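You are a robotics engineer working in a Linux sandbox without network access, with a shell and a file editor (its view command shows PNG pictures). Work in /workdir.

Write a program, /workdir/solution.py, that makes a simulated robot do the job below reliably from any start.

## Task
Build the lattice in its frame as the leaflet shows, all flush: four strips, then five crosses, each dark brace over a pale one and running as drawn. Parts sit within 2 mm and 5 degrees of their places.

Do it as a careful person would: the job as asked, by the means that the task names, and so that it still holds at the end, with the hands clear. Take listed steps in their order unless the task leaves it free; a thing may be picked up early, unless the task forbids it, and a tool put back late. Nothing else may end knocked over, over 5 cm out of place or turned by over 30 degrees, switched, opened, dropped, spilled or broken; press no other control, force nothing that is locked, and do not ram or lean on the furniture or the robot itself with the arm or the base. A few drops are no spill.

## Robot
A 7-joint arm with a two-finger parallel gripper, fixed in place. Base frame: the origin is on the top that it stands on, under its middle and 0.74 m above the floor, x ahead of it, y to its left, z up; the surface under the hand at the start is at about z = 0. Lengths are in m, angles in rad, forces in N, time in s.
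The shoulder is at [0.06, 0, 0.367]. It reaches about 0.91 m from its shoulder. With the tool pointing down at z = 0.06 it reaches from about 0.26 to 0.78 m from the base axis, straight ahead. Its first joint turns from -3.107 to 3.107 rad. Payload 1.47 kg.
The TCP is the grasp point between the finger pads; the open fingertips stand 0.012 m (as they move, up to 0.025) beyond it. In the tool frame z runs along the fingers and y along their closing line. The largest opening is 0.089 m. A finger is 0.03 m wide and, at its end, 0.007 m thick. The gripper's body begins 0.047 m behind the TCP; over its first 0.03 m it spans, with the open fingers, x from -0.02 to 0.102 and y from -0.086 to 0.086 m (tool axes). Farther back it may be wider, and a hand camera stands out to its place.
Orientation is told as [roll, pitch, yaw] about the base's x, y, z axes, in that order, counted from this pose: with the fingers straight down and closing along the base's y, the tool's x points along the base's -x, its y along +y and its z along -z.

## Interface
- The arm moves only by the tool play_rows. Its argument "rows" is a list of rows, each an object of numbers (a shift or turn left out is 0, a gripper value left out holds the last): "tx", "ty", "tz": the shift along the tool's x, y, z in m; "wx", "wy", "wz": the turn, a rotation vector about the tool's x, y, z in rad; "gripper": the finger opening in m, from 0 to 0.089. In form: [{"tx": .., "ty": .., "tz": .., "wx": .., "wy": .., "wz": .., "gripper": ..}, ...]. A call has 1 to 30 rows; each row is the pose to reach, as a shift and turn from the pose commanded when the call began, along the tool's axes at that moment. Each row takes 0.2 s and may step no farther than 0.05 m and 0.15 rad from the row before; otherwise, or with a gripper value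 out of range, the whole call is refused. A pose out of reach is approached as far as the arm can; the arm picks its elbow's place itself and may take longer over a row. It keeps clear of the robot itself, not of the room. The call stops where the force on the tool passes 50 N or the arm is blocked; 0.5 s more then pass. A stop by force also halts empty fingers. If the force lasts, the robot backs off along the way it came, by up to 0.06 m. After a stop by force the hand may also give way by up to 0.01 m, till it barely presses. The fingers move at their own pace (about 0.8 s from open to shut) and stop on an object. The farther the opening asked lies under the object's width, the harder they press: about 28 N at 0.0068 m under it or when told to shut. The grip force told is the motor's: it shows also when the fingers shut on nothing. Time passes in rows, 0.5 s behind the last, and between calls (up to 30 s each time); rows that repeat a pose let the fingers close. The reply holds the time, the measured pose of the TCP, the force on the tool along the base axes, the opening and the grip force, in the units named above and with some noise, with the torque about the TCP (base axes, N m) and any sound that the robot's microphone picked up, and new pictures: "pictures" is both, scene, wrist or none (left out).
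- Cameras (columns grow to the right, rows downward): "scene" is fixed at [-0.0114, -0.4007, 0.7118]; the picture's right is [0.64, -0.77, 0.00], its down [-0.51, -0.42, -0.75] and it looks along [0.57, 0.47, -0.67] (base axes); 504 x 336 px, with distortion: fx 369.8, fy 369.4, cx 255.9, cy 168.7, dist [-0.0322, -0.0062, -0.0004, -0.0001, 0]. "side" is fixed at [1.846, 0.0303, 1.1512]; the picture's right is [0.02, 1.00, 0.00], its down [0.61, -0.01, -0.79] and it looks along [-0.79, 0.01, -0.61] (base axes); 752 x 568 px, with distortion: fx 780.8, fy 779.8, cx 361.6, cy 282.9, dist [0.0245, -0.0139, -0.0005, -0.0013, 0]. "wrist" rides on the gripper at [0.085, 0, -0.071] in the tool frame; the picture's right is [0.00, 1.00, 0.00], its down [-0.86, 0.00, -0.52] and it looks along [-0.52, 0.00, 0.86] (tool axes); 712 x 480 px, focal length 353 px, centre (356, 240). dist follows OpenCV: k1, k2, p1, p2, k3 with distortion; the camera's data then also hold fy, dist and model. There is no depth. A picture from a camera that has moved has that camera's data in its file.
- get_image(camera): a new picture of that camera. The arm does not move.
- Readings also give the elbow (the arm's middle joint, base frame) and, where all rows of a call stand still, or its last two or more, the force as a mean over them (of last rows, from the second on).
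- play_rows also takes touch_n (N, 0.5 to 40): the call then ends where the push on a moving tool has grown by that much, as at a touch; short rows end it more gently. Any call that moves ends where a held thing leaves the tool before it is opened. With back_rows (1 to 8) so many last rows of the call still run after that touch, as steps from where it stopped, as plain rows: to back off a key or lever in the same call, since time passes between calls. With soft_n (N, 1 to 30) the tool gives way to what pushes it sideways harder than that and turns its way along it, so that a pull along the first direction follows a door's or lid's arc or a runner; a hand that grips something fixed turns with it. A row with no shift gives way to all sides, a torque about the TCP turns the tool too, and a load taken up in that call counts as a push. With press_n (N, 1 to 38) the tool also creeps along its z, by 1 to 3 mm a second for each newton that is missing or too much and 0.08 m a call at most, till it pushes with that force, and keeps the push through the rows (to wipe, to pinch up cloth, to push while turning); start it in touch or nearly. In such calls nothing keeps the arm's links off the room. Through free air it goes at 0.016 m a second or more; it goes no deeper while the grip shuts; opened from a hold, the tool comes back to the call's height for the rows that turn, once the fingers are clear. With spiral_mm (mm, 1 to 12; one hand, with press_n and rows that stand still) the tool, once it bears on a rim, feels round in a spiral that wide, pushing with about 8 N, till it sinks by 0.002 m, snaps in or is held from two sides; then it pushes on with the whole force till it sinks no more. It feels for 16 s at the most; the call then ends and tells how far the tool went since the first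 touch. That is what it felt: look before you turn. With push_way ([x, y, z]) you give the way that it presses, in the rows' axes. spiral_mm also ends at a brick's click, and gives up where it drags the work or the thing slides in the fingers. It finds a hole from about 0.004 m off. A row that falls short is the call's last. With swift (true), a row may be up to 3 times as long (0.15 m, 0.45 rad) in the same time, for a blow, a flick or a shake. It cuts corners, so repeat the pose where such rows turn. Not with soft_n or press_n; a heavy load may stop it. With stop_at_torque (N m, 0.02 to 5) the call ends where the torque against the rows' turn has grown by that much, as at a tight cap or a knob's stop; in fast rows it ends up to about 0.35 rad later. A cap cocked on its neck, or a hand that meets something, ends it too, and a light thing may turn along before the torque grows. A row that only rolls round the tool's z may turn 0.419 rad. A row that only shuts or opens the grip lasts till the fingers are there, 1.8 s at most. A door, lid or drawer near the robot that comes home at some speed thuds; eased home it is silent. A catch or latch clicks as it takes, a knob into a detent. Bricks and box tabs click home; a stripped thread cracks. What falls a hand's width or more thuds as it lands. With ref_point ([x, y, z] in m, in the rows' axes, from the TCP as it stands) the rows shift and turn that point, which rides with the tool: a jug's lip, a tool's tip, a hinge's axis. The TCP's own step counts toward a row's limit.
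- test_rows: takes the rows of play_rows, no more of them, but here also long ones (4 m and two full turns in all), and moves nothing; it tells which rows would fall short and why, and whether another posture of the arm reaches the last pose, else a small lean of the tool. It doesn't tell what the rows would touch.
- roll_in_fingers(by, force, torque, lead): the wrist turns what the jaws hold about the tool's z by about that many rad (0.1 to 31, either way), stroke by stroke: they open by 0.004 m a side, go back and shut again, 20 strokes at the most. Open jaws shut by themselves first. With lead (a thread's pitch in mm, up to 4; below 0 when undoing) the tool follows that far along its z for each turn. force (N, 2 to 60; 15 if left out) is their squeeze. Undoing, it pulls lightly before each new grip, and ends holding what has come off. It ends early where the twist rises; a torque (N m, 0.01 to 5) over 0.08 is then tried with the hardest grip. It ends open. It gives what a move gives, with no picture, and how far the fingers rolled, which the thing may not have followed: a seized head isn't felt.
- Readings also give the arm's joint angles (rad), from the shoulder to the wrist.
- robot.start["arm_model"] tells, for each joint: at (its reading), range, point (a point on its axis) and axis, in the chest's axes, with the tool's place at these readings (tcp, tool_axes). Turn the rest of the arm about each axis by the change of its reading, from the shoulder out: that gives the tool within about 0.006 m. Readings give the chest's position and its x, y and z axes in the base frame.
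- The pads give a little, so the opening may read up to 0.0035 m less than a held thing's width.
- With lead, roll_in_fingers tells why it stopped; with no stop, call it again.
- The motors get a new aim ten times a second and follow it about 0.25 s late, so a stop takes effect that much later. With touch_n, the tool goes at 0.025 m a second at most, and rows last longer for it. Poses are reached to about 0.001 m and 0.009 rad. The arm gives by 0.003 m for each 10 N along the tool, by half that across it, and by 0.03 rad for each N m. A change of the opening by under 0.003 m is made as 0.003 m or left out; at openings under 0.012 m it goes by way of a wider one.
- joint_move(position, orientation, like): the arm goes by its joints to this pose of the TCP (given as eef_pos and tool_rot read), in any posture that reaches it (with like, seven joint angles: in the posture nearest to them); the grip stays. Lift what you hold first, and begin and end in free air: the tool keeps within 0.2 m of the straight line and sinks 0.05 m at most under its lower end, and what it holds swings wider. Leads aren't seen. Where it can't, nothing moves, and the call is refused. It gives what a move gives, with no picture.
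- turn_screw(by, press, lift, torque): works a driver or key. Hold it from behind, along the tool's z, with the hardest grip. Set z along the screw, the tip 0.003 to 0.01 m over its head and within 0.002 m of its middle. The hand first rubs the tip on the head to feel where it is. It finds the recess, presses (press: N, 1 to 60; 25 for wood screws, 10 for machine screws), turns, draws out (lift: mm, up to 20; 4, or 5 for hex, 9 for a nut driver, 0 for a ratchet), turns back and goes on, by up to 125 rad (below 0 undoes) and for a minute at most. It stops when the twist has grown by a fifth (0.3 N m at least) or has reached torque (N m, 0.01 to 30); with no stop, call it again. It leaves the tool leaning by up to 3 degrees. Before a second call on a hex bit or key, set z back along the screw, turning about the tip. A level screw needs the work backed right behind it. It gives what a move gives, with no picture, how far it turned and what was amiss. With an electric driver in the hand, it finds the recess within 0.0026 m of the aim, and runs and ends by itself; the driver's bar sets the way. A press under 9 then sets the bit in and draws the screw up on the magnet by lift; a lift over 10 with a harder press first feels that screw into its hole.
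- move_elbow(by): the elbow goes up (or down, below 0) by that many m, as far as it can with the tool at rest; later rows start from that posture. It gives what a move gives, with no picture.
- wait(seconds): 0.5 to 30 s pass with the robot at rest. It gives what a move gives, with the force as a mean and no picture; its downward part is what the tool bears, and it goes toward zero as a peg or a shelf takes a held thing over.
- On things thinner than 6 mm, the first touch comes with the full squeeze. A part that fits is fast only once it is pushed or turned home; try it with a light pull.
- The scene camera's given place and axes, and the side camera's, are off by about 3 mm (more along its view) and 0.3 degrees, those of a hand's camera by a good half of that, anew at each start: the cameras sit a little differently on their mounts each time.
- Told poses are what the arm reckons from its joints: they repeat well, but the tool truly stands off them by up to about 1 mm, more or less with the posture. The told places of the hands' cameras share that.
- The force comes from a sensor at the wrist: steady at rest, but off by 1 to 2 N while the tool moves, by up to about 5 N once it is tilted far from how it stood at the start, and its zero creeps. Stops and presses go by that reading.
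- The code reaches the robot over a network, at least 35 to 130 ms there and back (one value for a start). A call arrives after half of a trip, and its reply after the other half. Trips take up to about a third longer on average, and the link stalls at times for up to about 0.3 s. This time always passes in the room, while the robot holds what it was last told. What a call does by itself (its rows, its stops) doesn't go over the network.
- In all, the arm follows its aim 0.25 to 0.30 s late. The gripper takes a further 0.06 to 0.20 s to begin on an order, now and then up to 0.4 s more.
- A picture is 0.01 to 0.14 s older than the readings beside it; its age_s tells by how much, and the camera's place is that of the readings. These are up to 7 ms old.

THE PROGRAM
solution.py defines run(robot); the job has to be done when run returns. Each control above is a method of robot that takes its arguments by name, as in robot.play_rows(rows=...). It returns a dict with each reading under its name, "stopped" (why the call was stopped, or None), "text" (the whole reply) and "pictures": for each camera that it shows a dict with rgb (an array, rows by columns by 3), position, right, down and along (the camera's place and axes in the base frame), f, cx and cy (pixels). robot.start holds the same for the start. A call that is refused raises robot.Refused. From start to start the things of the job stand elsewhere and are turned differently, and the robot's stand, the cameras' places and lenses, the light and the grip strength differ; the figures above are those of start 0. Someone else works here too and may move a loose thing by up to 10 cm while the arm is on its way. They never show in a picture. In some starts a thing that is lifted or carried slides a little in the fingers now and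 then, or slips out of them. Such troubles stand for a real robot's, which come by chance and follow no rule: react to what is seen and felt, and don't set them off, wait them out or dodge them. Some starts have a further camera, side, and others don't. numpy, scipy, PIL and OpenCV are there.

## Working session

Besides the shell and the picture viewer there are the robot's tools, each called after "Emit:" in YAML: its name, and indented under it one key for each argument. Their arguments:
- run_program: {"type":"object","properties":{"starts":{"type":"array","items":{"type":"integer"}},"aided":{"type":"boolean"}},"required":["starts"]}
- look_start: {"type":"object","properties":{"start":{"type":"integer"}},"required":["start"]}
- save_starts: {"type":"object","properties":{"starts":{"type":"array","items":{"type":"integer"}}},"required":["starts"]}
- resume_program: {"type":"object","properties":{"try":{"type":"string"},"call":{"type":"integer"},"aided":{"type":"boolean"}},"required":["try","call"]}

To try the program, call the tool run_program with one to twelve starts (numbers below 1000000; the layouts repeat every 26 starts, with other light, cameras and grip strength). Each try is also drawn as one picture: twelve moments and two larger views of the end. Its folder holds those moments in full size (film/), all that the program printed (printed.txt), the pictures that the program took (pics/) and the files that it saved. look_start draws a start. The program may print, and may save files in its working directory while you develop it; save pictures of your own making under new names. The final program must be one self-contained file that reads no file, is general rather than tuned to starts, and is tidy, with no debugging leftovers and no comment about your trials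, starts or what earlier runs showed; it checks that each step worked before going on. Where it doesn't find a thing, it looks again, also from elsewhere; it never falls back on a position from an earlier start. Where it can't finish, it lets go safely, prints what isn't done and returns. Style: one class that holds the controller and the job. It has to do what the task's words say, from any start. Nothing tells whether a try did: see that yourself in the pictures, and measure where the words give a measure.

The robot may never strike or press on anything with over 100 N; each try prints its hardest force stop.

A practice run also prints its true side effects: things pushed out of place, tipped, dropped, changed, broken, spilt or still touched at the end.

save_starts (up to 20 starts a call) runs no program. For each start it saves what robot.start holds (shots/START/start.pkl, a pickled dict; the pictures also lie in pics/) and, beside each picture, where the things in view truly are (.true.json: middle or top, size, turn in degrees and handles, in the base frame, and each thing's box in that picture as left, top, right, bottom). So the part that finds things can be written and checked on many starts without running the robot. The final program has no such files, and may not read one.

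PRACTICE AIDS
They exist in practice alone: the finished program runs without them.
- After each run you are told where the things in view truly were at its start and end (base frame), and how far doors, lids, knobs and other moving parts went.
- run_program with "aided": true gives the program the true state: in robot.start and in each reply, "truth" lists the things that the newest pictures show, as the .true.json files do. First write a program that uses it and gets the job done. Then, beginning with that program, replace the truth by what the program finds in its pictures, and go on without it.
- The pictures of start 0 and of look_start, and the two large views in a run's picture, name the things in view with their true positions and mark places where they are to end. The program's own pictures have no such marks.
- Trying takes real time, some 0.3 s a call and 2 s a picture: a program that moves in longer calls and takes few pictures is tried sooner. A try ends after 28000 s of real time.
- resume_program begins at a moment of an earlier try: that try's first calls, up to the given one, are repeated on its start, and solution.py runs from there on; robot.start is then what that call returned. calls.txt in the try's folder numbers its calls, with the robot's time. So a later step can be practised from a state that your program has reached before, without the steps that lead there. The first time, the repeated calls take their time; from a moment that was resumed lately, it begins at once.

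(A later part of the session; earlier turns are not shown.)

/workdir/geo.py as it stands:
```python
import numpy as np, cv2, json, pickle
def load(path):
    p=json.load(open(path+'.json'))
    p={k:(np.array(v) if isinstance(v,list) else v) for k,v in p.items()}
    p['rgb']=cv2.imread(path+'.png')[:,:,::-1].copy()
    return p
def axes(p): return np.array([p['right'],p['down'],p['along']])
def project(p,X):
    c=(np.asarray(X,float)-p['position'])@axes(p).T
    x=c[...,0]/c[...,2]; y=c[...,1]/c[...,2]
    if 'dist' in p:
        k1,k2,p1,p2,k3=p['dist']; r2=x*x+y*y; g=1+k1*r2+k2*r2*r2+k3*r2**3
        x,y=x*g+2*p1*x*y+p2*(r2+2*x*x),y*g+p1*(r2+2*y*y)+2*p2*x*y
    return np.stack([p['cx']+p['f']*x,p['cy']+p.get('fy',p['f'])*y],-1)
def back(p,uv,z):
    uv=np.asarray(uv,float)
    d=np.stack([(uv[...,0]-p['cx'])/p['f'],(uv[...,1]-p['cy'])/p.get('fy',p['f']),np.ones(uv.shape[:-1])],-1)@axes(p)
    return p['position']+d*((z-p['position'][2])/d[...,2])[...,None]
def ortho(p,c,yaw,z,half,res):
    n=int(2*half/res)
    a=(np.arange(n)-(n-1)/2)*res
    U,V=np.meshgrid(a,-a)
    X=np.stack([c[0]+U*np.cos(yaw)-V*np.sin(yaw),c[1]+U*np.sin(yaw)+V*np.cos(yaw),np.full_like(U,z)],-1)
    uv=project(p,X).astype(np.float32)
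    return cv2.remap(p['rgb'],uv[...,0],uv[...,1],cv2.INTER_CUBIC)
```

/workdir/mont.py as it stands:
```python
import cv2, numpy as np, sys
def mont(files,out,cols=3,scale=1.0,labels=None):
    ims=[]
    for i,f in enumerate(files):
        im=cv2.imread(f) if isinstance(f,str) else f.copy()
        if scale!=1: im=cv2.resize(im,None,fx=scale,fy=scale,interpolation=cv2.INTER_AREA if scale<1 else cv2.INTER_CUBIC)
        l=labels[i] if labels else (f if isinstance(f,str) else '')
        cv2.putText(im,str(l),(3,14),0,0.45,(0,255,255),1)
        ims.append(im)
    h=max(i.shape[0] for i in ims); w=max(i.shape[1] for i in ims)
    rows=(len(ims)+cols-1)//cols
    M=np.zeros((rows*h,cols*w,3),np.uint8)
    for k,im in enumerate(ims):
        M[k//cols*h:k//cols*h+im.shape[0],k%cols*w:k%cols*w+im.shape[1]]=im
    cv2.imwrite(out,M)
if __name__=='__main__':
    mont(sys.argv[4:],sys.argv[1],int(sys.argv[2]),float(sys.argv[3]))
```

```bash
cd /workdir; cat > kin.py <<'E'
import numpy as np, pickle
from scipy.spatial.transform import Rotation as Rot
class Kin:
    def __init__(s,st):
        m=st['arm_model']; s.at=np.array(m['at']); s.lim=np.array(m['range'])
        c=np.array(st['chest position']); s.pt=np.array(m['point'])+c; s.ax=np.array(m['axis']); s.ax/=np.linalg.norm(s.ax,axis=1)[:,None]
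        s.tcp=np.array(m['tcp'])+c; s.R=np.array(m['tool_axes']).T
    def fk(s,q):
        R=np.eye(3); t=np.zeros(3); P=[];A=[]
        Rs=Rot.from_rotvec(s.ax*(np.asarray(q)-s.at)[:,None]).as_matrix()
        for i in range(7):
            P.append(R@s.pt[i]+t); A.append(R@s.ax[i])
            t=t+R@(s.pt[i]-Rs[i]@s.pt[i]); R=R@Rs[i]
        return R@s.tcp+t,R@s.R,np.array(P),np.array(A)
if __name__=='__main__':
    np.set_printoptions(precision=4,suppress=True)
    for n in (0,3):
        k=Kin(pickle.load(open(f'shots/{n}/start.pkl','rb')))
        print(k.fk(np.zeros(7)))
        print(k.fk([0,0,0,2,0,1.1,0]))
    print(k.fk([2.421, -2.018, -0.874, 2.215, -1.491, 2.206, -3.063])[0],[0.4368, 0.1757, 0.2881])
E
python3 kin.py; python3 mont.py v/a.png 3 1 shots/{25,22,13,16,8,21}/pics/000_side.png
```

```text
(array([-0.041 , -0.0001,  1.2495]), array([[-1.    ,  0.0001, -0.0001],
       [-0.0001, -1.    , -0.0001],
       [-0.0001, -0.0001,  1.    ]]), array([[ 0.06  ,  0.    ,  0.3672],
       [ 0.06  ,  0.    ,  0.3672],
       [ 0.06  , -0.    ,  0.6602],
       [ 0.1125, -0.    ,  0.6602],
       [ 0.035 , -0.0001,  1.0027],
       [ 0.035 , -0.0001,  1.0027],
       [-0.041 , -0.    ,  1.0997]]), array([[ 0.    ,  0.    ,  1.    ],
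       [ 0.    ,  1.    ,  0.    ],
       [-0.    ,  0.    ,  1.    ],
       [-0.    ,  1.    ,  0.    ],
       [-0.0002, -0.    ,  1.    ],
       [-0.0001,  1.    ,  0.0001],
       [-0.0001, -0.0001,  1.    ]]))
(array([ 0.5423, -0.    ,  0.3448]), array([[ 0.9991,  0.    ,  0.0416],
       [ 0.    , -1.    ,  0.0001],
       [ 0.0416, -0.0001, -0.9991]]), array([[ 0.06  ,  0.    ,  0.3672],
       [ 0.06  ,  0.    ,  0.3672],
       [ 0.06  , -0.    ,  0.6602],
       [ 0.1125, -0.    ,  0.6602],
       [ 0.4562, -0.    ,  0.5883],
       [ 0.4562, -0.    ,  0.5883],
       [ 0.5361,  0.    ,  0.4945]]), array([[ 0.    ,  0.    ,  1.    ],
       [ 0.    ,  1.    ,  0.    ],
       [-0.    ,  0.    ,  1.    ],
       [-0.    ,  1.    ,  0.    ],
       [ 0.9094,  0.    , -0.416 ],
       [ 0.    ,  1.    ,  0.0001],
       [ 0.0416,  0.0001, -0.9991]]))
(array([-0.0413, -0.0003,  1.2492]), array([[-1.    ,  0.0001, -0.    ],
       [-0.0001, -1.    ,  0.0001],
       [-0.    ,  0.0001,  1.    ]]), array([[ 0.0599, -0.0001,  0.367 ],
       [ 0.0599, -0.0001,  0.367 ],
       [ 0.0599, -0.0002,  0.66  ],
       [ 0.1123, -0.0002,  0.66  ],
       [ 0.0348, -0.0002,  1.0025],
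       [ 0.0348, -0.0002,  1.0025],
       [-0.0413, -0.0002,  1.0994]]), array([[ 0.    ,  0.    ,  1.    ],
       [-0.    ,  1.    ,  0.    ],
       [ 0.    , -0.    ,  1.    ],
       [-0.    ,  1.    , -0.    ],
       [ 0.0001,  0.0001,  1.    ],
       [-0.    ,  1.    , -0.0001],
       [-0.    ,  0.0001,  1.    ]]))
(array([ 0.5422, -0.0003,  0.3446]), array([[ 0.9991,  0.    ,  0.0416],
       [ 0.    , -1.    , -0.    ],
       [ 0.0416,  0.    , -0.9991]]), array([[ 0.0599, -0.0001,  0.367 ],
       [ 0.0599, -0.0001,  0.367 ],
       [ 0.0599, -0.0002,  0.66  ],
       [ 0.1123, -0.0002,  0.66  ],
       [ 0.456 , -0.0002,  0.588 ],
       [ 0.456 , -0.0002,  0.588 ],
       [ 0.536 , -0.0002,  0.4943]]), array([[ 0.    ,  0.    ,  1.    ],
       [-0.    ,  1.    ,  0.    ],
       [ 0.    , -0.    ,  1.    ],
       [-0.    ,  1.    , -0.    ],
       [ 0.9093, -0.    , -0.4162],
       [-0.0001,  1.    ,  0.    ],
       [ 0.0416, -0.    , -0.9991]]))
[0.437  0.1755 0.2885] [0.4368, 0.1757, 0.2881]
```

View /workdir/v/a.png

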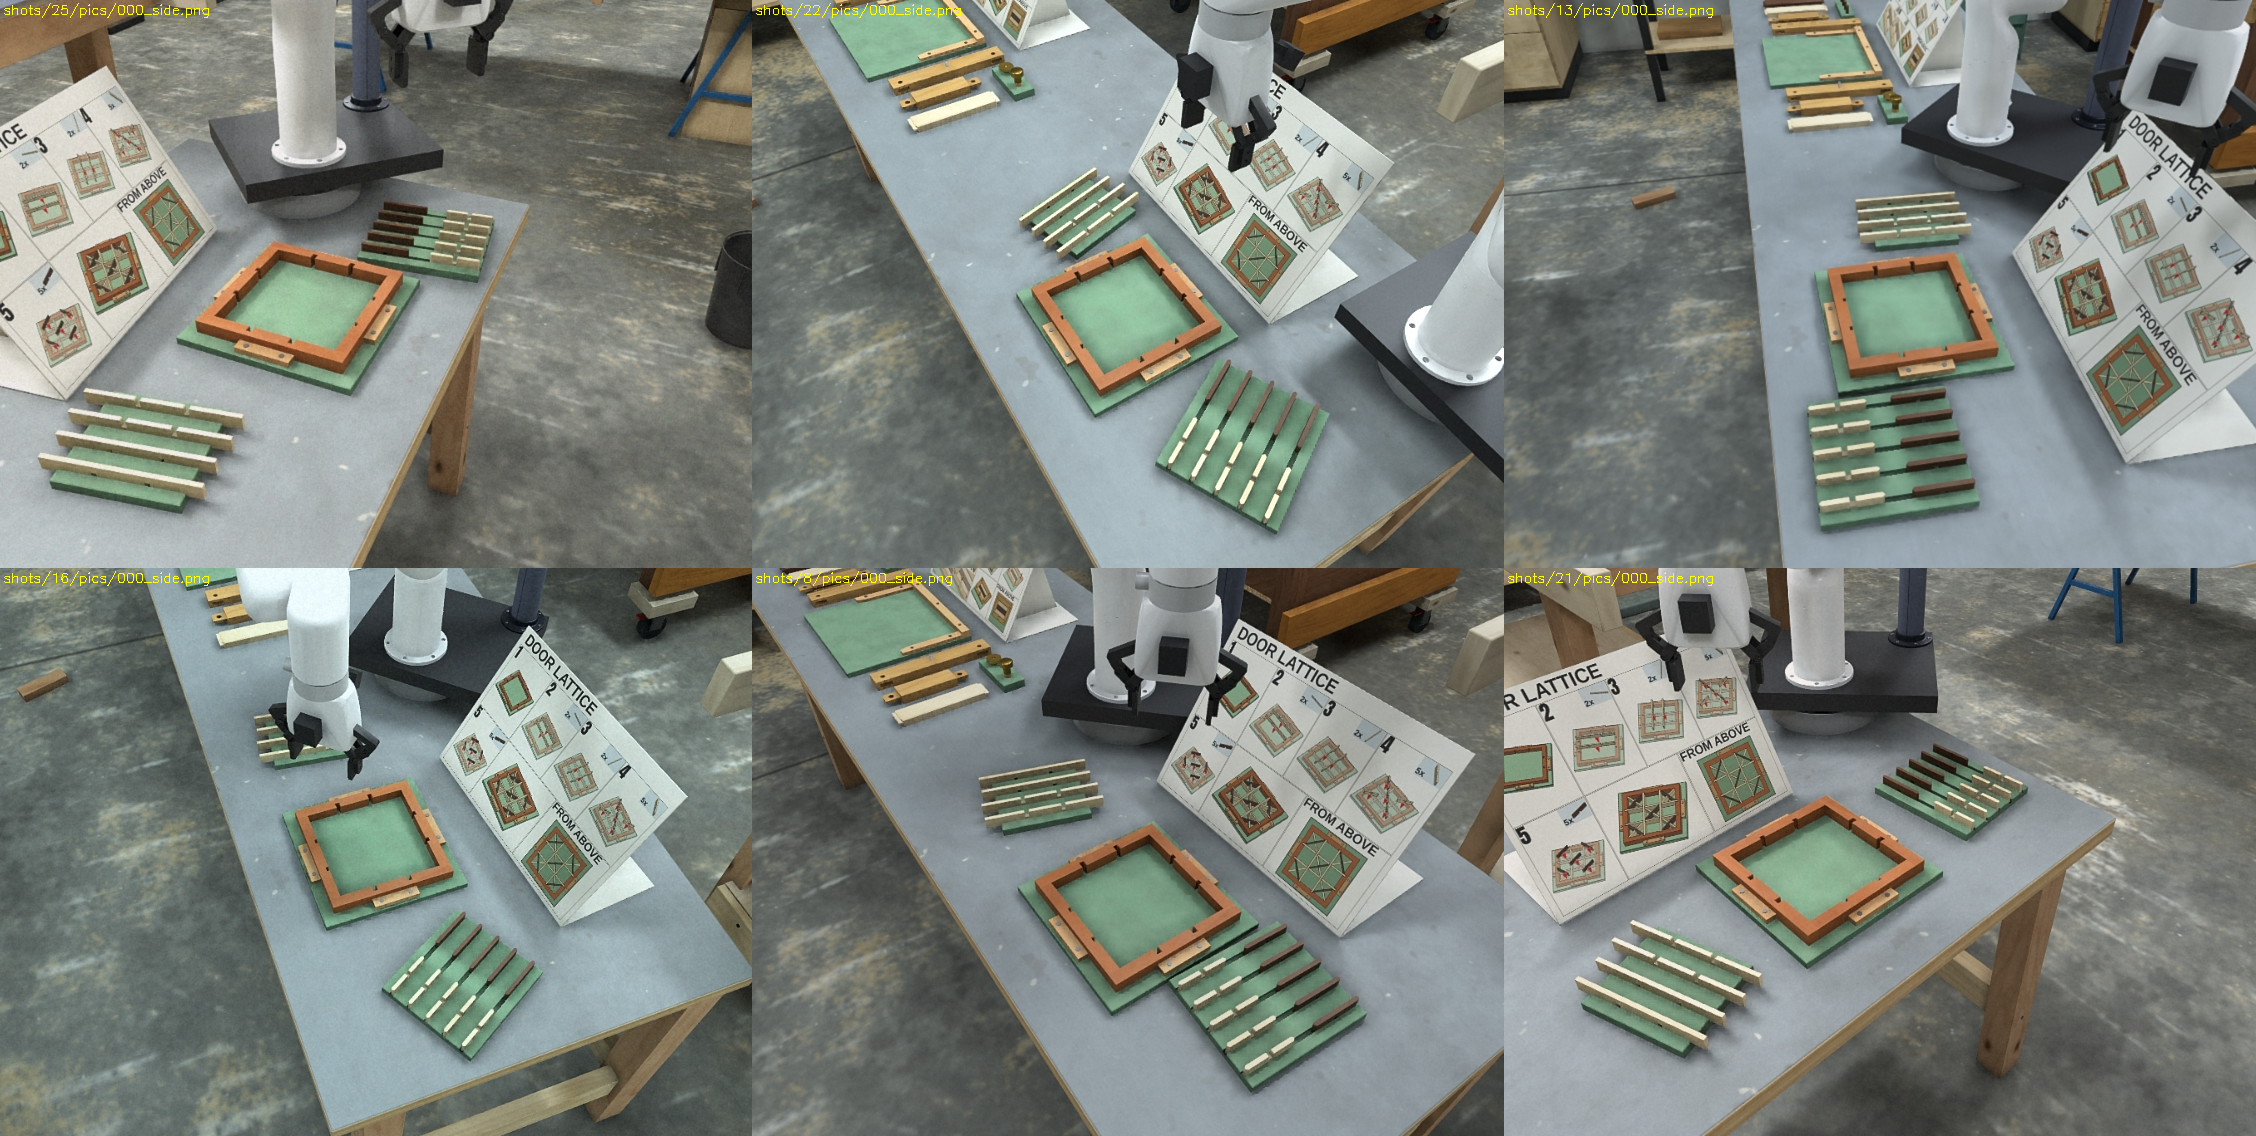

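```bash
cd /workdir; cat > base.py <<'E'
import numpy as np, cv2, pickle
from scipy.spatial.transform import Rotation as Rot
R0=np.diag([-1.,1,-1])
def Rz(a): return Rot.from_rotvec([0,0,a]).as_matrix()
def Ry(a): return Rot.from_rotvec([0,a,0]).as_matrix()
def wrap(a): return (a+np.pi)%(2*np.pi)-np.pi
def ori(head,lean=0): return Rz(head+np.pi)@Ry(-lean)@R0
class Base:
    def __init__(s,robot):
        s.r=robot; s.last=st=robot.start; s.sync()
        m=st['arm_model']; s.at=np.array(m['at']); s.lim=np.array(m['range'])
        c=np.array(st['chest position']); s.pt=np.array(m['point'])+c; s.ax=np.array(m['axis']); s.ax/=np.linalg.norm(s.ax,axis=1)[:,None]
        s.tcp=np.array(m['tcp'])+c; s.Rt=np.array(m['tool_axes']).T
    def fk(s,q):
        R=np.eye(3); t=np.zeros(3); P=[];A=[]
        Rs=Rot.from_rotvec(s.ax*(np.asarray(q)-s.at)[:,None]).as_matrix()
        for i in range(7):
            P.append(R@s.pt[i]+t); A.append(R@s.ax[i])
            t=t+R@(s.pt[i]-Rs[i]@s.pt[i]); R=R@Rs[i]
        return R@s.tcp+t,R@s.Rt,np.array(P),np.array(A)
    def ik(s,p,R):
        az=np.arctan2(p[1],p[0]-.06)
        q=np.array([az,.5,0,1.8,0,.8,wrap(az-np.arctan2(R[1,0],R[0,0]))])
        for _ in range(60):
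            a,B,P,A=s.fk(q)
            e=np.r_[p-a,Rot.from_matrix(R@B.T).as_rotvec()*.3]
            J=np.vstack([np.cross(A,a-P).T,A.T*.3]); J[:,2]=0
            q=np.clip(q+np.clip(J.T@np.linalg.solve(J@J.T+1e-4*np.eye(6),e),-.3,.3),s.lim[:,0],s.lim[:,1])
        return q,np.linalg.norm(e)
    def meas(s):
        return np.array(s.last['eef_pos']), Rot.from_euler('xyz',s.last['tool_rot']).as_matrix()@R0
    def sync(s): s.p,s.R=s.meas()
    def rows(s,p,R,step=0.045,turn=0.14,grip=None,hold=1):
        d=s.R.T@(np.asarray(p)-s.p); w=Rot.from_matrix(s.R.T@R).as_rotvec()
        n=max(1,int(np.ceil(max(np.linalg.norm(d)/step,np.linalg.norm(w)/turn))))
        out=[]
        for k in list(range(1,n+1))+[n]*hold:
            r=dict(zip(('tx','ty','tz','wx','wy','wz'),map(float,np.r_[d,w]*k/n)))
            if grip is not None: r['gripper']=grip
            out.append(r)
        return out
    def rep(s,tag,p,R):
        mp,mR=s.meas()
        print(tag,np.round(p,4),'err',np.round((mp-p)*1e3,1),np.round(Rot.from_matrix(mR@R.T).as_rotvec(),4),'F',s.last['ft_force'],'g',s.last['gripper_width'],s.last['grasp_force'],'q',s.last['joint angles'],'t',s.last['time_s'],[ (k,v) for k,v in s.last.items() if k not in ('text','time_s','eef_pos','tool_rot','ft_force','ft_torque','gripper_width','grasp_force','joint angles','elbow','chest position','chest axes','truth','pictures') and v])
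    def go(s,p,R,step=0.045,turn=0.14,grip=None,hold=1,**kw):
        rows=s.rows(p,R,step,turn,grip,hold)
        s.last=s.r.play_rows(rows=rows,**kw)
        if s.last['stopped'] or 'out of reach' in s.last['text']: s.sync()
        else: s.p,s.R=np.array(p,float),R
        s.rep('go',p,R)
        return s.last
    def jm(s,p,R):
        p=np.array(p,float); q,e=s.ik(p,R)
        s.last=s.r.joint_move(position=list(map(float,p)),orientation=list(map(float,Rot.from_matrix(R@R0).as_euler('xyz'))),like=list(map(float,q)))
        s.p,s.R=p,R
        s.rep('jm',p,R); print('   like',q.round(3),e)
E
cat base.py - > solution.py <<'E'
def run(robot):
    b=Base(robot); d=np.radians
    W=dict(pictures='wrist')
    b.go([0.5,0.1,0.35],ori(np.pi))
    b.jm([0.48,0.1,0.3],ori(d(-60)))
    r=b.go([0.38,0.22,0.25],ori(d(-60),d(15)),**W)
    b.go([0.44,0.33,0.17],ori(d(-60),d(10)),**W)
    b.go([0.48,0.10,0.3],ori(d(-45)))
    b.go([0.48,0.10,0.2],ori(d(-45)),**W)
    b.go([0.48,0.10,0.12],ori(d(-45)),**W)
    b.go([0.48,0.10,0.07],ori(d(-45)),**W)
    b.go([0.48,0.10,0.07],ori(d(45)),**W)
    b.go([0.39,-0.10,0.14],ori(d(-76)),**W)
    b.go([0.39,-0.10,0.06],ori(d(-76)),**W)
    b.go([0.38,-0.10,0.06],ori(d(14)),**W)
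    b.go([0.48,0.1,0.14],ori(d(34)))
    b.go([0.66,0.3,0.12],ori(d(34)),**W)
    b.go([0.66,0.25,0.06],ori(d(34)),**W)
    b.go([0.60,0.33,0.06],ori(d(34)),**W)
    b.go([0.653,0.234,0.06],ori(d(-56)),**W)
    r=robot.test_rows(rows=b.rows([0.766,0.311,0.03],ori(d(-56)),step=1,turn=3,hold=0)); print(r['text']); print(r.keys())
    b.go([0.653,0.234,0.06],ori(d(-56)),grip=0.02,hold=5,**W)
    b.go([0.653,0.234,0.06],ori(d(-56)),grip=0.0,hold=5,**W)
E
```

```text
(no output)
```

Emit:
run_program:
  starts: [0]

```text
start 0: the program ran to its end; ended at 44 s after 20 calls; force stops 0; side effects: none; picture: runs/005_start0/film.png
truly, at the start (base frame, m): long lattice strip middle [0.407, -0.097, 0.018], turned 104.0 degrees; long lattice strip middle [0.374, -0.105, 0.018], turned 104.0 degrees; short lattice strip middle [0.341, -0.113, 0.018], turned 104.0 degrees; short lattice strip middle [0.308, -0.122, 0.018], turned 104.0 degrees; pale brace middle [0.653, 0.234, 0.018], turned 124.0 degrees; pale brace middle [0.681, 0.253, 0.018], turned 124.0 degrees; pale brace middle [0.709, 0.272, 0.018], turned 124.0 degrees; pale brace middle [0.737, 0.291, 0.018], turned 124.0 degrees; pale brace middle [0.766, 0.311, 0.018], turned 124.0 degrees; dark brace middle [0.591, 0.325, 0.018], turned 124.0 degrees; dark brace middle [0.619, 0.344, 0.018], turned 124.0 degrees; dark brace middle [0.647, 0.363, 0.018], turned 124.0 degrees; dark brace middle [0.676, 0.382, 0.018], turned 124.0 degrees; dark brace middle [0.704, 0.402, 0.018], turned 124.0 degrees; leaflet middle [0.303, 0.364, 0.133], turned 30.0 degrees; brace rack middle [0.678, 0.318, 0.007], turned 34.0 degrees
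truly, at the end (base frame, m): long lattice strip middle [0.407, -0.097, 0.018], turned 104.0 degrees; long lattice strip middle [0.374, -0.105, 0.018], turned 104.0 degrees; short lattice strip middle [0.341, -0.113, 0.018], turned 104.0 degrees; short lattice strip middle [0.308, -0.122, 0.018], turned 104.0 degrees; pale brace middle [0.653, 0.234, 0.018], turned 124.0 degrees; pale brace middle [0.681, 0.253, 0.018], turned 124.0 degrees; pale brace middle [0.709, 0.272, 0.018], turned 124.0 degrees; pale brace middle [0.737, 0.291, 0.018], turned 124.0 degrees; pale brace middle [0.766, 0.311, 0.018], turned 124.0 degrees; dark brace middle [0.591, 0.325, 0.018], turned 124.0 degrees; dark brace middle [0.619, 0.344, 0.018], turned 124.0 degrees; dark brace middle [0.647, 0.363, 0.018], turned 124.0 degrees; dark brace middle [0.676, 0.382, 0.018], turned 124.0 degrees; dark brace middle [0.704, 0.402, 0.018], turned 124.0 degrees; brace rack middle [0.678, 0.318, 0.007], turned 34.0 degrees; leaflet middle [0.303, 0.364, 0.133], turned 30.0 degrees
 [-0.2 -0.5 -0.5] [-0.001  -0.0044 -0.0031] F [-0.1, 0.0, -0.1] g 0.0888 0.1 q [-0.215, -0.012, -0.082, 2.704, 0.0, 0.445, 1.033] t 23.9 [("joints allow a turn about the tool's z of", [1.92, -4.014])]
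go [ 0.39 -0.1   0.06] err [ 0.  -0.1 -0.5] [ 0.0015  0.0024 -0.0001] F [-0.1, 0.0, -0.2] g 0.0888 0.0 q [-0.232, 0.3, -0.045, 2.676, 0.084, 0.171, 0.97] t 25.1 [("joints allow a turn about the tool's z of", [2.967, -4.887])]
go [ 0.38 -0.1   0.06] err [0.3 0.  0. ] [-0.0005  0.0019  0.0002] F [0.2, -0.1, -0.2] g 0.0888 0.1 q [-0.586, 0.293, 0.204, 2.697, -0.365, 0.169, -0.276] t 28.4 [("joints allow a turn about the tool's z of", [4.538, -3.316])]
go [0.48 0.1  0.14] err [-0.2  0.3 -0.1] [-0.0017 -0.0011 -0.0018] F [-0.1, 0.1, 0.0] g 0.0888 0.1 q [-0.298, 0.253, 0.518, 2.384, -0.241, 0.55, -0.178] t 30.5 [("joints allow a turn about the tool's z of", [3.491, -3.491])]
go [0.66 0.3  0.12] err [-0.2  0.2  0.3] [-0.0028  0.0005 -0.0018] F [-0.1, 0.1, 0.1] g 0.0888 0.0 q [0.199, 0.997, 0.424, 1.21, -0.419, 1.021, 0.077] t 32.5 [("joints allow a turn about the tool's z of", [3.491, -3.316])]
go [0.66 0.25 0.06] err [-0.4 -0.5 -0.3] [-0.0017 -0.0011 -0.0028] F [-0.3, 0.1, -0.3] g 0.0888 0.1 q [0.119, 1.028, 0.389, 1.34, -0.443, 0.86, 0.038] t 33.8 [("joints allow a turn about the tool's z of", [3.665, -3.316])]
go [0.6  0.33 0.06] err [-0.6 -0.2 -0.3] [-0.0017 -0.0011 -0.0028] F [-0.2, 0.0, -0.1] g 0.0888 0.1 q [0.253, 0.972, 0.389, 1.449, -0.449, 0.81, 0.209] t 35.4 [("joints allow a turn about the tool's z of", [3.491, -3.491])]
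go [0.653 0.234 0.06 ] err [-0.4  0.1  0. ] [ 0.0017  0.0011 -0.0002] F [-0.2, 0.1, -0.2] g 0.0888 0.1 q [0.302, 0.939, 0.096, 1.435, -0.108, 0.773, 1.414] t 38.6 [("joints allow a turn about the tool's z of", [2.094, -4.887])]
would fall short: row 1 (row 1: the arm is stretched; short by 0.054 m and 0.0 rad; no clear posture reaches the last pose from here)
dict_keys(['stopped', 'text', 'would fall short', 'pictures'])
go [0.653 0.234 0.06 ] err [-0.4  0.1  0. ] [0.0017 0.0011 0.0018] F [-0.2, -0.1, -0.2] g 0.02 0.0 q [0.302, 0.939, 0.096, 1.435, -0.108, 0.773, 1.414] t 41.4 [('mean force', [-0.13, -0.07, -0.15]), ("joints allow a turn about the tool's z of", [2.094, -4.887])]
go [0.653 0.234 0.06 ] err [-0.4  0.1 -0.1] [0.0017 0.0011 0.0018] F [-0.2, -0.1, -0.1] g 0.0 22.1 q [0.302, 0.939, 0.096, 1.435, -0.108, 0.773, 1.414] t 44.1 [('mean force', [-0.15, -0.04, -0.16]), ("joints allow a turn about the tool's z of", [2.094, -4.887])]
```

```bash
cd /workdir; cut -c1-260 runs/005_start0/printed.txt | head -12; ls runs/005_start0/pics/*wrist.png; python3 mont.py v/a.png 2 1.3 $(ls runs/005_start0/pics/*wrist.png | sed -n 2,7p);  python3 mont.py v/b.png 3 1 $(ls runs/005_start0/pics/*wrist.png | sed -n 8,17p)
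```

```text
go [0.5  0.1  0.35] err [ 0.3 -0.2 -0.2] [ 0.002 -0.    -0.004] F [-0.2, 0.0, -0.2] g 0.0888 0.0 q [0.763, -0.086, -0.524, 2.058, -0.045, 1.159, -2.88] t 1.6 [("joints allow a turn about the tool's z of", [5.934, -0.175])]
jm [0.48 0.1  0.3 ] err [ 0.3  0.2 -0.2] [-0.001   0.0017 -0.0024] F [-0.1, 0.1, 0.0] g 0.0888 0.1 q [0.356, -0.093, -0.119, 2.224, -0.012, 1.012, 1.292] t 7.1 []
   like [ 0.234 -0.094  0.     2.227 -0.     1.008  1.281] 2.837530388118502e-16
go [0.38 0.22 0.25] err [-0.3  0.   0.1] [-0.0025  0.0008  0.0011] F [-0.1, -0.2, -0.2] g 0.0888 0.0 q [0.375, -0.152, 0.103, 2.452, 0.358, 0.888, 1.29] t 8.8 [("joints allow a turn about the tool's z of", [1.745, -4.363])]
go [0.44 0.33 0.17] err [ 0.1  0.4 -0.6] [ 0.0013  0.0007 -0.0004] F [0.2, -0.2, -0.5] g 0.0888 0.1 q [0.494, 0.332, 0.173, 2.124, 0.192, 0.675, 1.555] t 10.4 [("joints allow a turn about the tool's z of", [1.571, -5.411])]
go [0.48 0.1  0.3 ] err [-0.4 -0.2 -0.5] [ 0.0021 -0.0021 -0.0032] F [-0.1, 0.2, 0.0] g 0.0888 0.1 q [0.251, -0.098, -0.017, 2.232, 0.0, 1.004, 1.023] t 12.6 [("joints allow a turn about the tool's z of", [1.92, -4.014])]
go [0.48 0.1  0.2 ] err [-0.6  0.  -0.3] [ 0.0014 -0.0014 -0.0032] F [-0.2, 0.2, -0.2] g 0.0888 0.1 q [0.248, 0.07, -0.014, 2.361, 0.003, 0.709, 1.021] t 14.1 [("joints allow a turn about the tool's z of", [1.92, -4.014])]
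go [0.48 0.1  0.12] err [-0.2  0.1 -0.1] [ 0.0014 -0.0014 -0.0032] F [-0.2, 0.0, 0.2] g 0.0888 0.0 q [0.246, 0.271, -0.01, 2.395, 0.009, 0.475, 1.016] t 15.3 [("joints allow a turn about the tool's z of", [2.793, -4.887])]
go [0.48 0.1  0.07] err [ 0.1 -0.2  0.3] [ 0.0014 -0.0014 -0.0032] F [0.0, 0.4, 0.0] g 0.0888 0.0 q [0.244, 0.419, -0.009, 2.381, 0.014, 0.34, 1.011] t 16.6 [("joints allow a turn about the tool's z of", [2.793, -4.887])]
go [0.48 0.1  0.07] err [ 0.3 -0.4 -0.2] [-0.0014 -0.0042  0.0022] F [-0.1, 0.1, -0.1] g 0.0888 0.1 q [-0.093, 0.442, 0.281, 2.368, -0.349, 0.363, -0.295] t 19.9 [("joints allow a turn about the tool's z of", [4.363, -3.316])]
go [ 0.39 -0.1   0.14] err [-0.2 -0.5 -0.5] [-0.001  -0.0044 -0.0031] F [-0.1, 0.0, -0.1] g 0.0888 0.1 q [-0.215, -0.012, -0.082, 2.704, 0.0, 0.445, 1.033] t 23.9 [("joints allow a turn about the tool's z of", [1.92, -4.014])]
go [ 0.39 -0.1   0.06] err [ 0.  -0.1 -0.5] [ 0.0015  0.0024 -0.0001] F [-0.1, 0.0, -0.2] g 0.0888 0.0 q [-0.232, 0.3, -0.045, 2.676, 0.084, 0.171, 0.97] t 25.1 [("joints allow a turn about the tool's z of", [2.967, -4.887])]
runs/005_start0/pics/000_wrist.png
runs/005_start0/pics/004_wrist.png
runs/005_start0/pics/005_wrist.png
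runs/005_start0/pics/008_wrist.png
runs/005_start0/pics/009_wrist.png
runs/005_start0/pics/010_wrist.png
runs/005_start0/pics/011_wrist.png
runs/005_start0/pics/013_wrist.png
runs/005_start0/pics/014_wrist.png
runs/005_start0/pics/016_wrist.png
runs/005_start0/pics/019_wrist.png
runs/005_start0/pics/020_wrist.png
runs/005_start0/pics/021_wrist.png
runs/005_start0/pics/022_wrist.png
runs/005_start0/pics/025_wrist.png
runs/005_start0/pics/026_wrist.png
```

View /workdir/v/a.png

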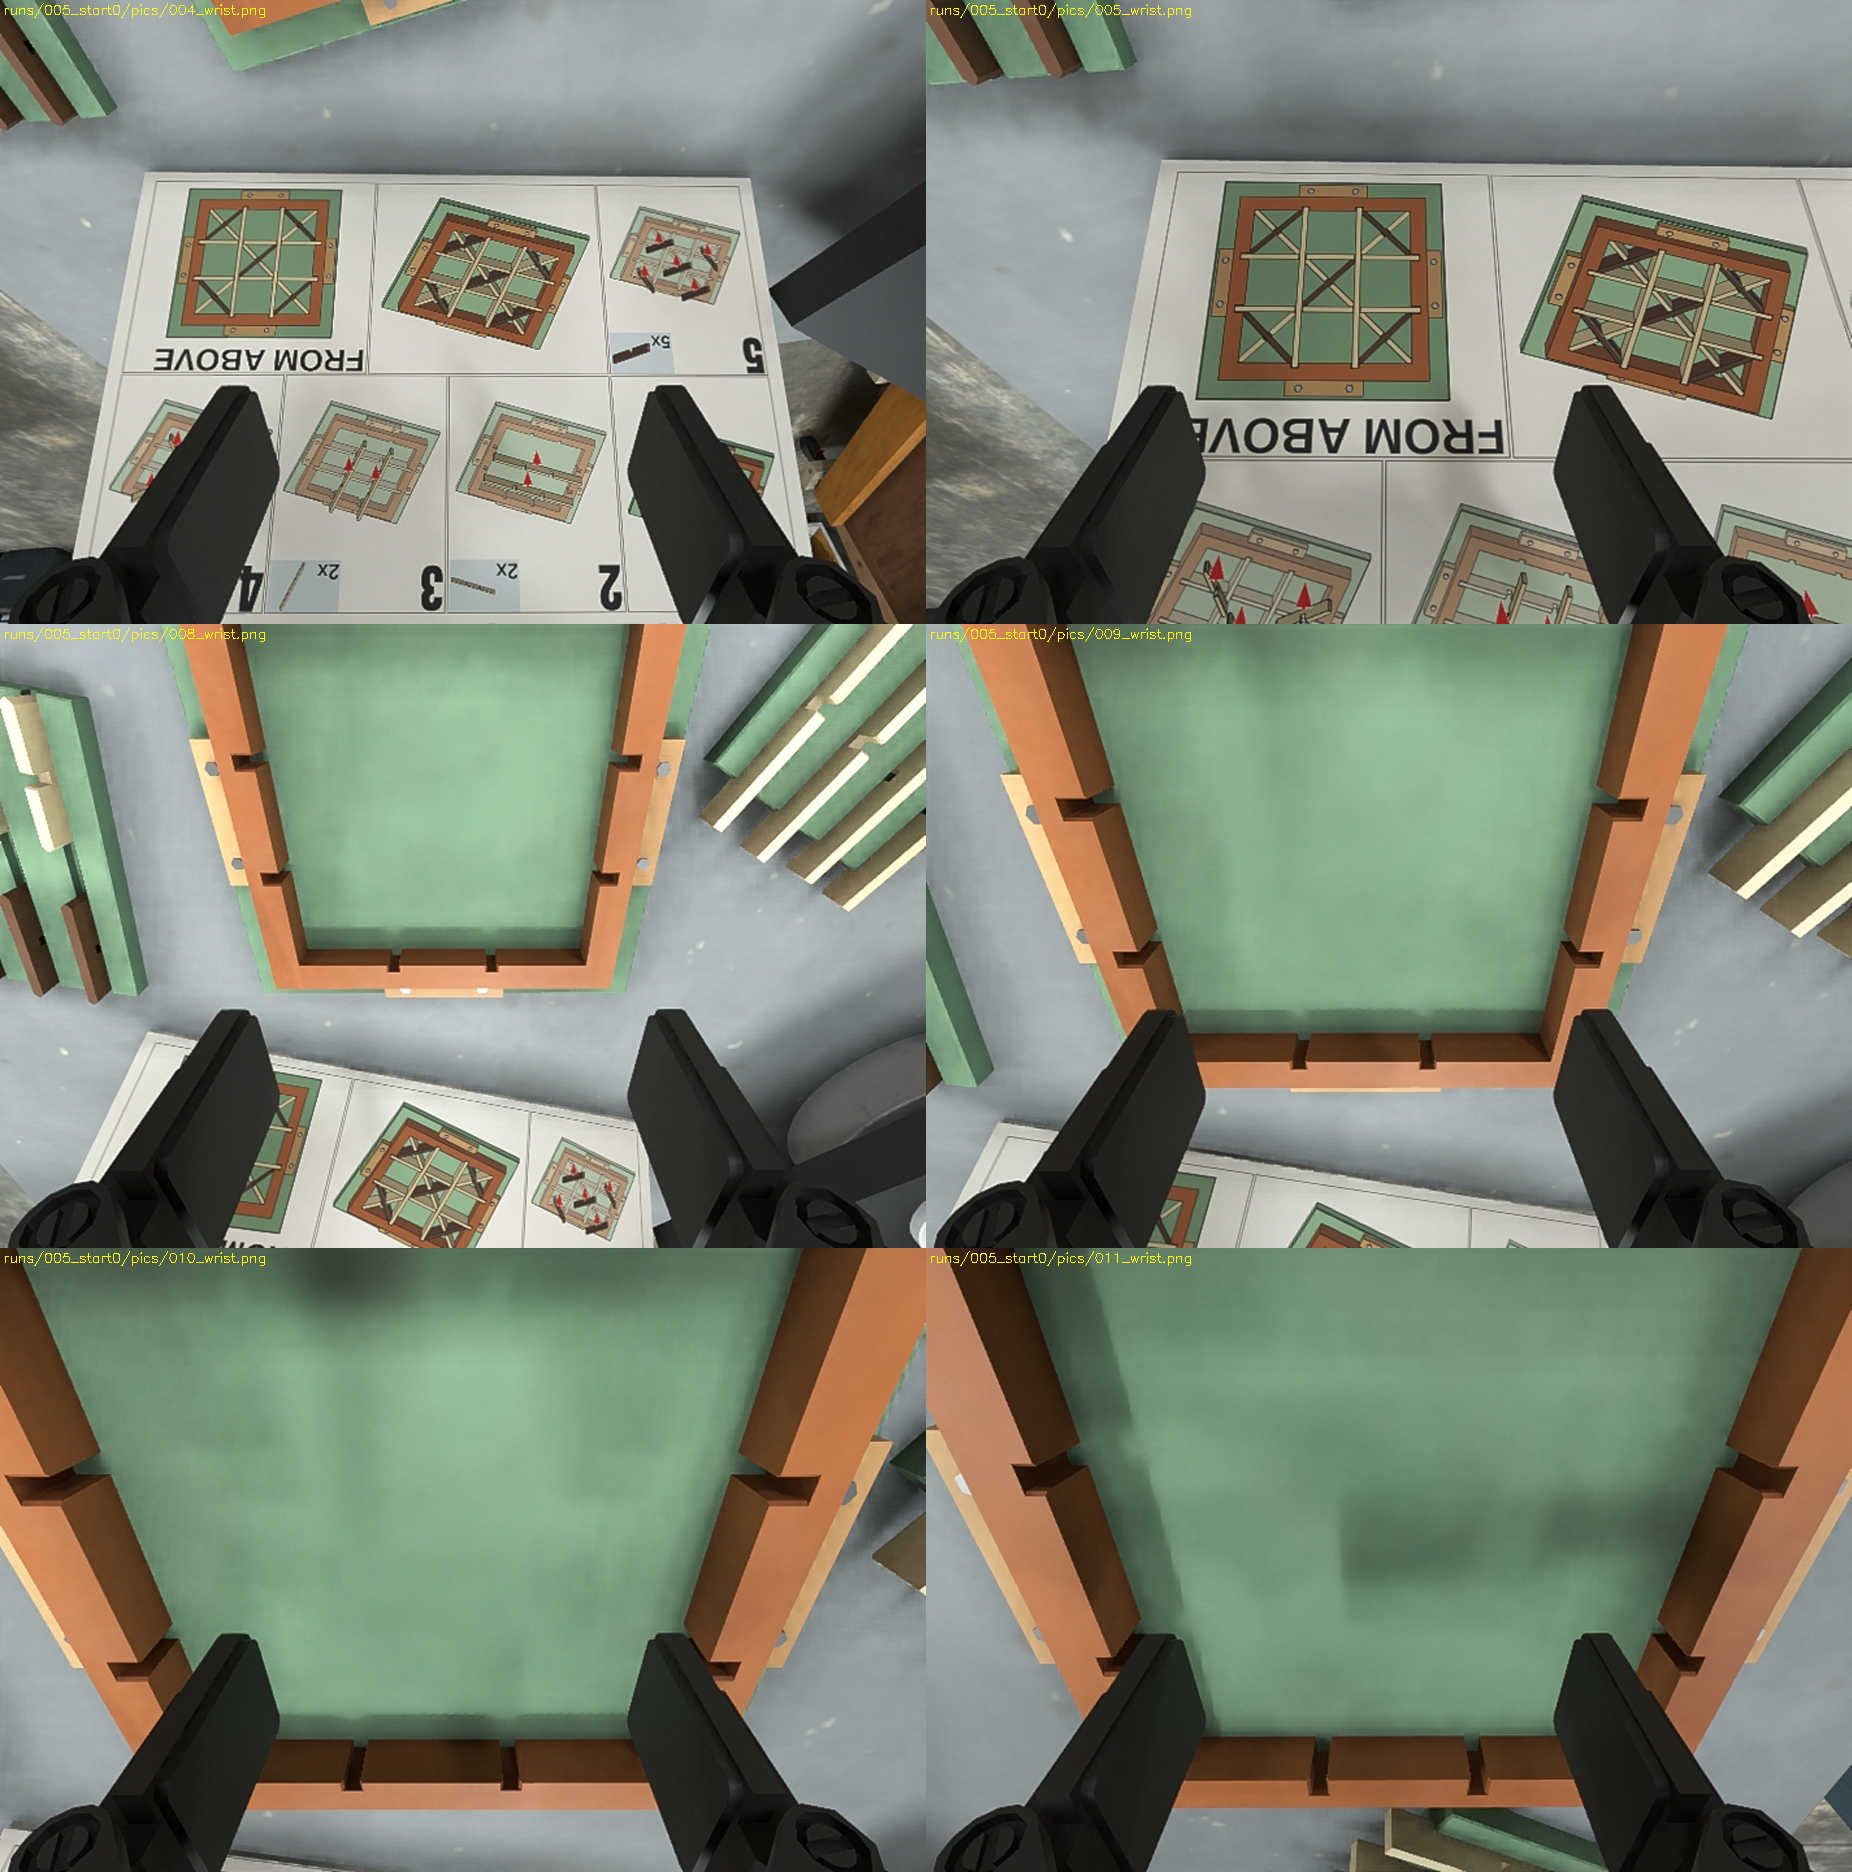

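View /workdir/v/b.png

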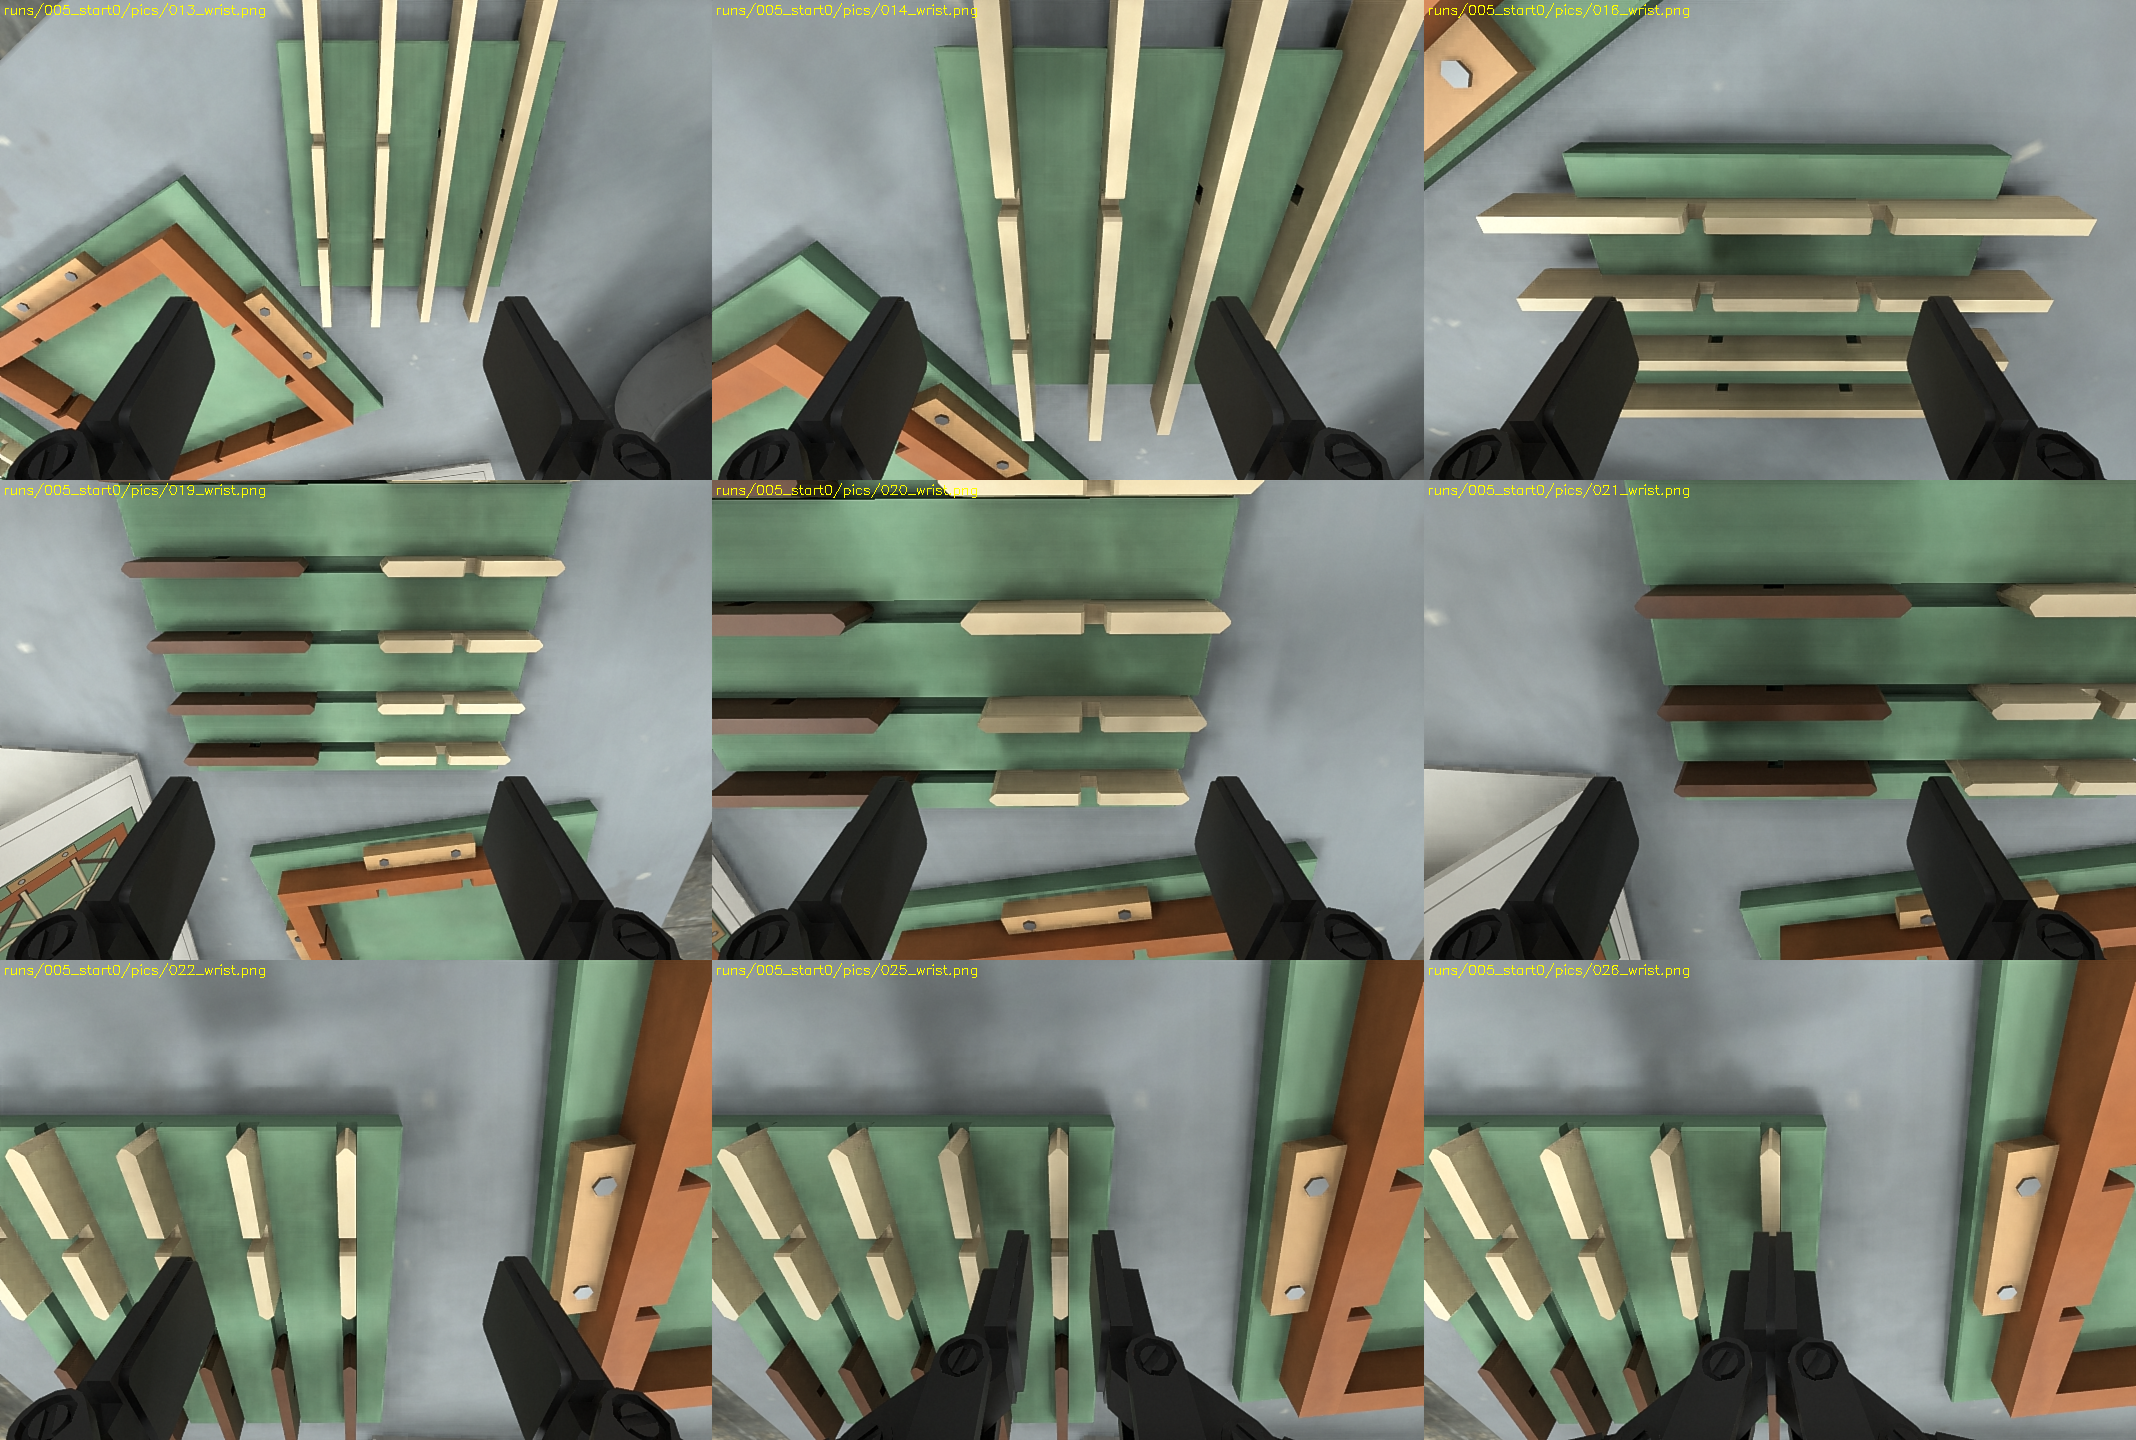

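```bash
cd /workdir; cat > leaf.py <<'E'
from geo import *
from mont import mont
import glob,os
ims=[];lab=[]
for s in range(26):
    if not os.path.exists(f'shots/{s}/start.pkl'): continue
    L=None
    for f in glob.glob(f'shots/{s}/pics/*.true.json'):
        for t in json.load(open(f))['things']:
            if t['name']=='leaflet': L=t
    if L is None: continue
    a=np.radians(L['yaw']); ex=np.array([np.cos(a),np.sin(a),0]); ey=np.array([-np.sin(a),np.cos(a),0])
    c=np.array(L['centre']); c[2]=0
    o=c-ey*0.0965; t=np.radians(25); up=ey*np.sin(t)+np.array([0,0,np.cos(t)])
    U,V=np.meshgrid(np.arange(0.04,0.23,.001),np.arange(0.17,-0.02,-.001))
    X=o+U[...,None]*ex+V[...,None]*up
    for cam in ('side','wrist'):
        p=load(f'shots/{s}/pics/000_{cam}')
        uv=project(p,X).astype(np.float32)
        ims.append(cv2.remap(p['rgb'],uv[...,0],uv[...,1],cv2.INTER_CUBIC)[:,:,::-1].copy()); lab.append(f'{s} {cam}')
mont(ims,'v/a.png',8,1.2,lab)
E
python3 leaf.py
python3 -c "
import cv2
from mont import mont
r='runs/005_start0/pics/'
def c(n,x,y,w=150,h=110): return cv2.imread(r+n+'_wrist.png')[y:y+h,x:x+w]
mont([c('010',0,140),c('010',250,350),c('011',560,130),c('016',200,170),c('016',560,160),c('016',230,310),c('020',240,95),c('020',390,95),c('021',190,90),c('021',420,90),c('022',0,150),c('022',240,150)],'v/b.png',3,4,['']*12)
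"
```

```text
(no output)
```

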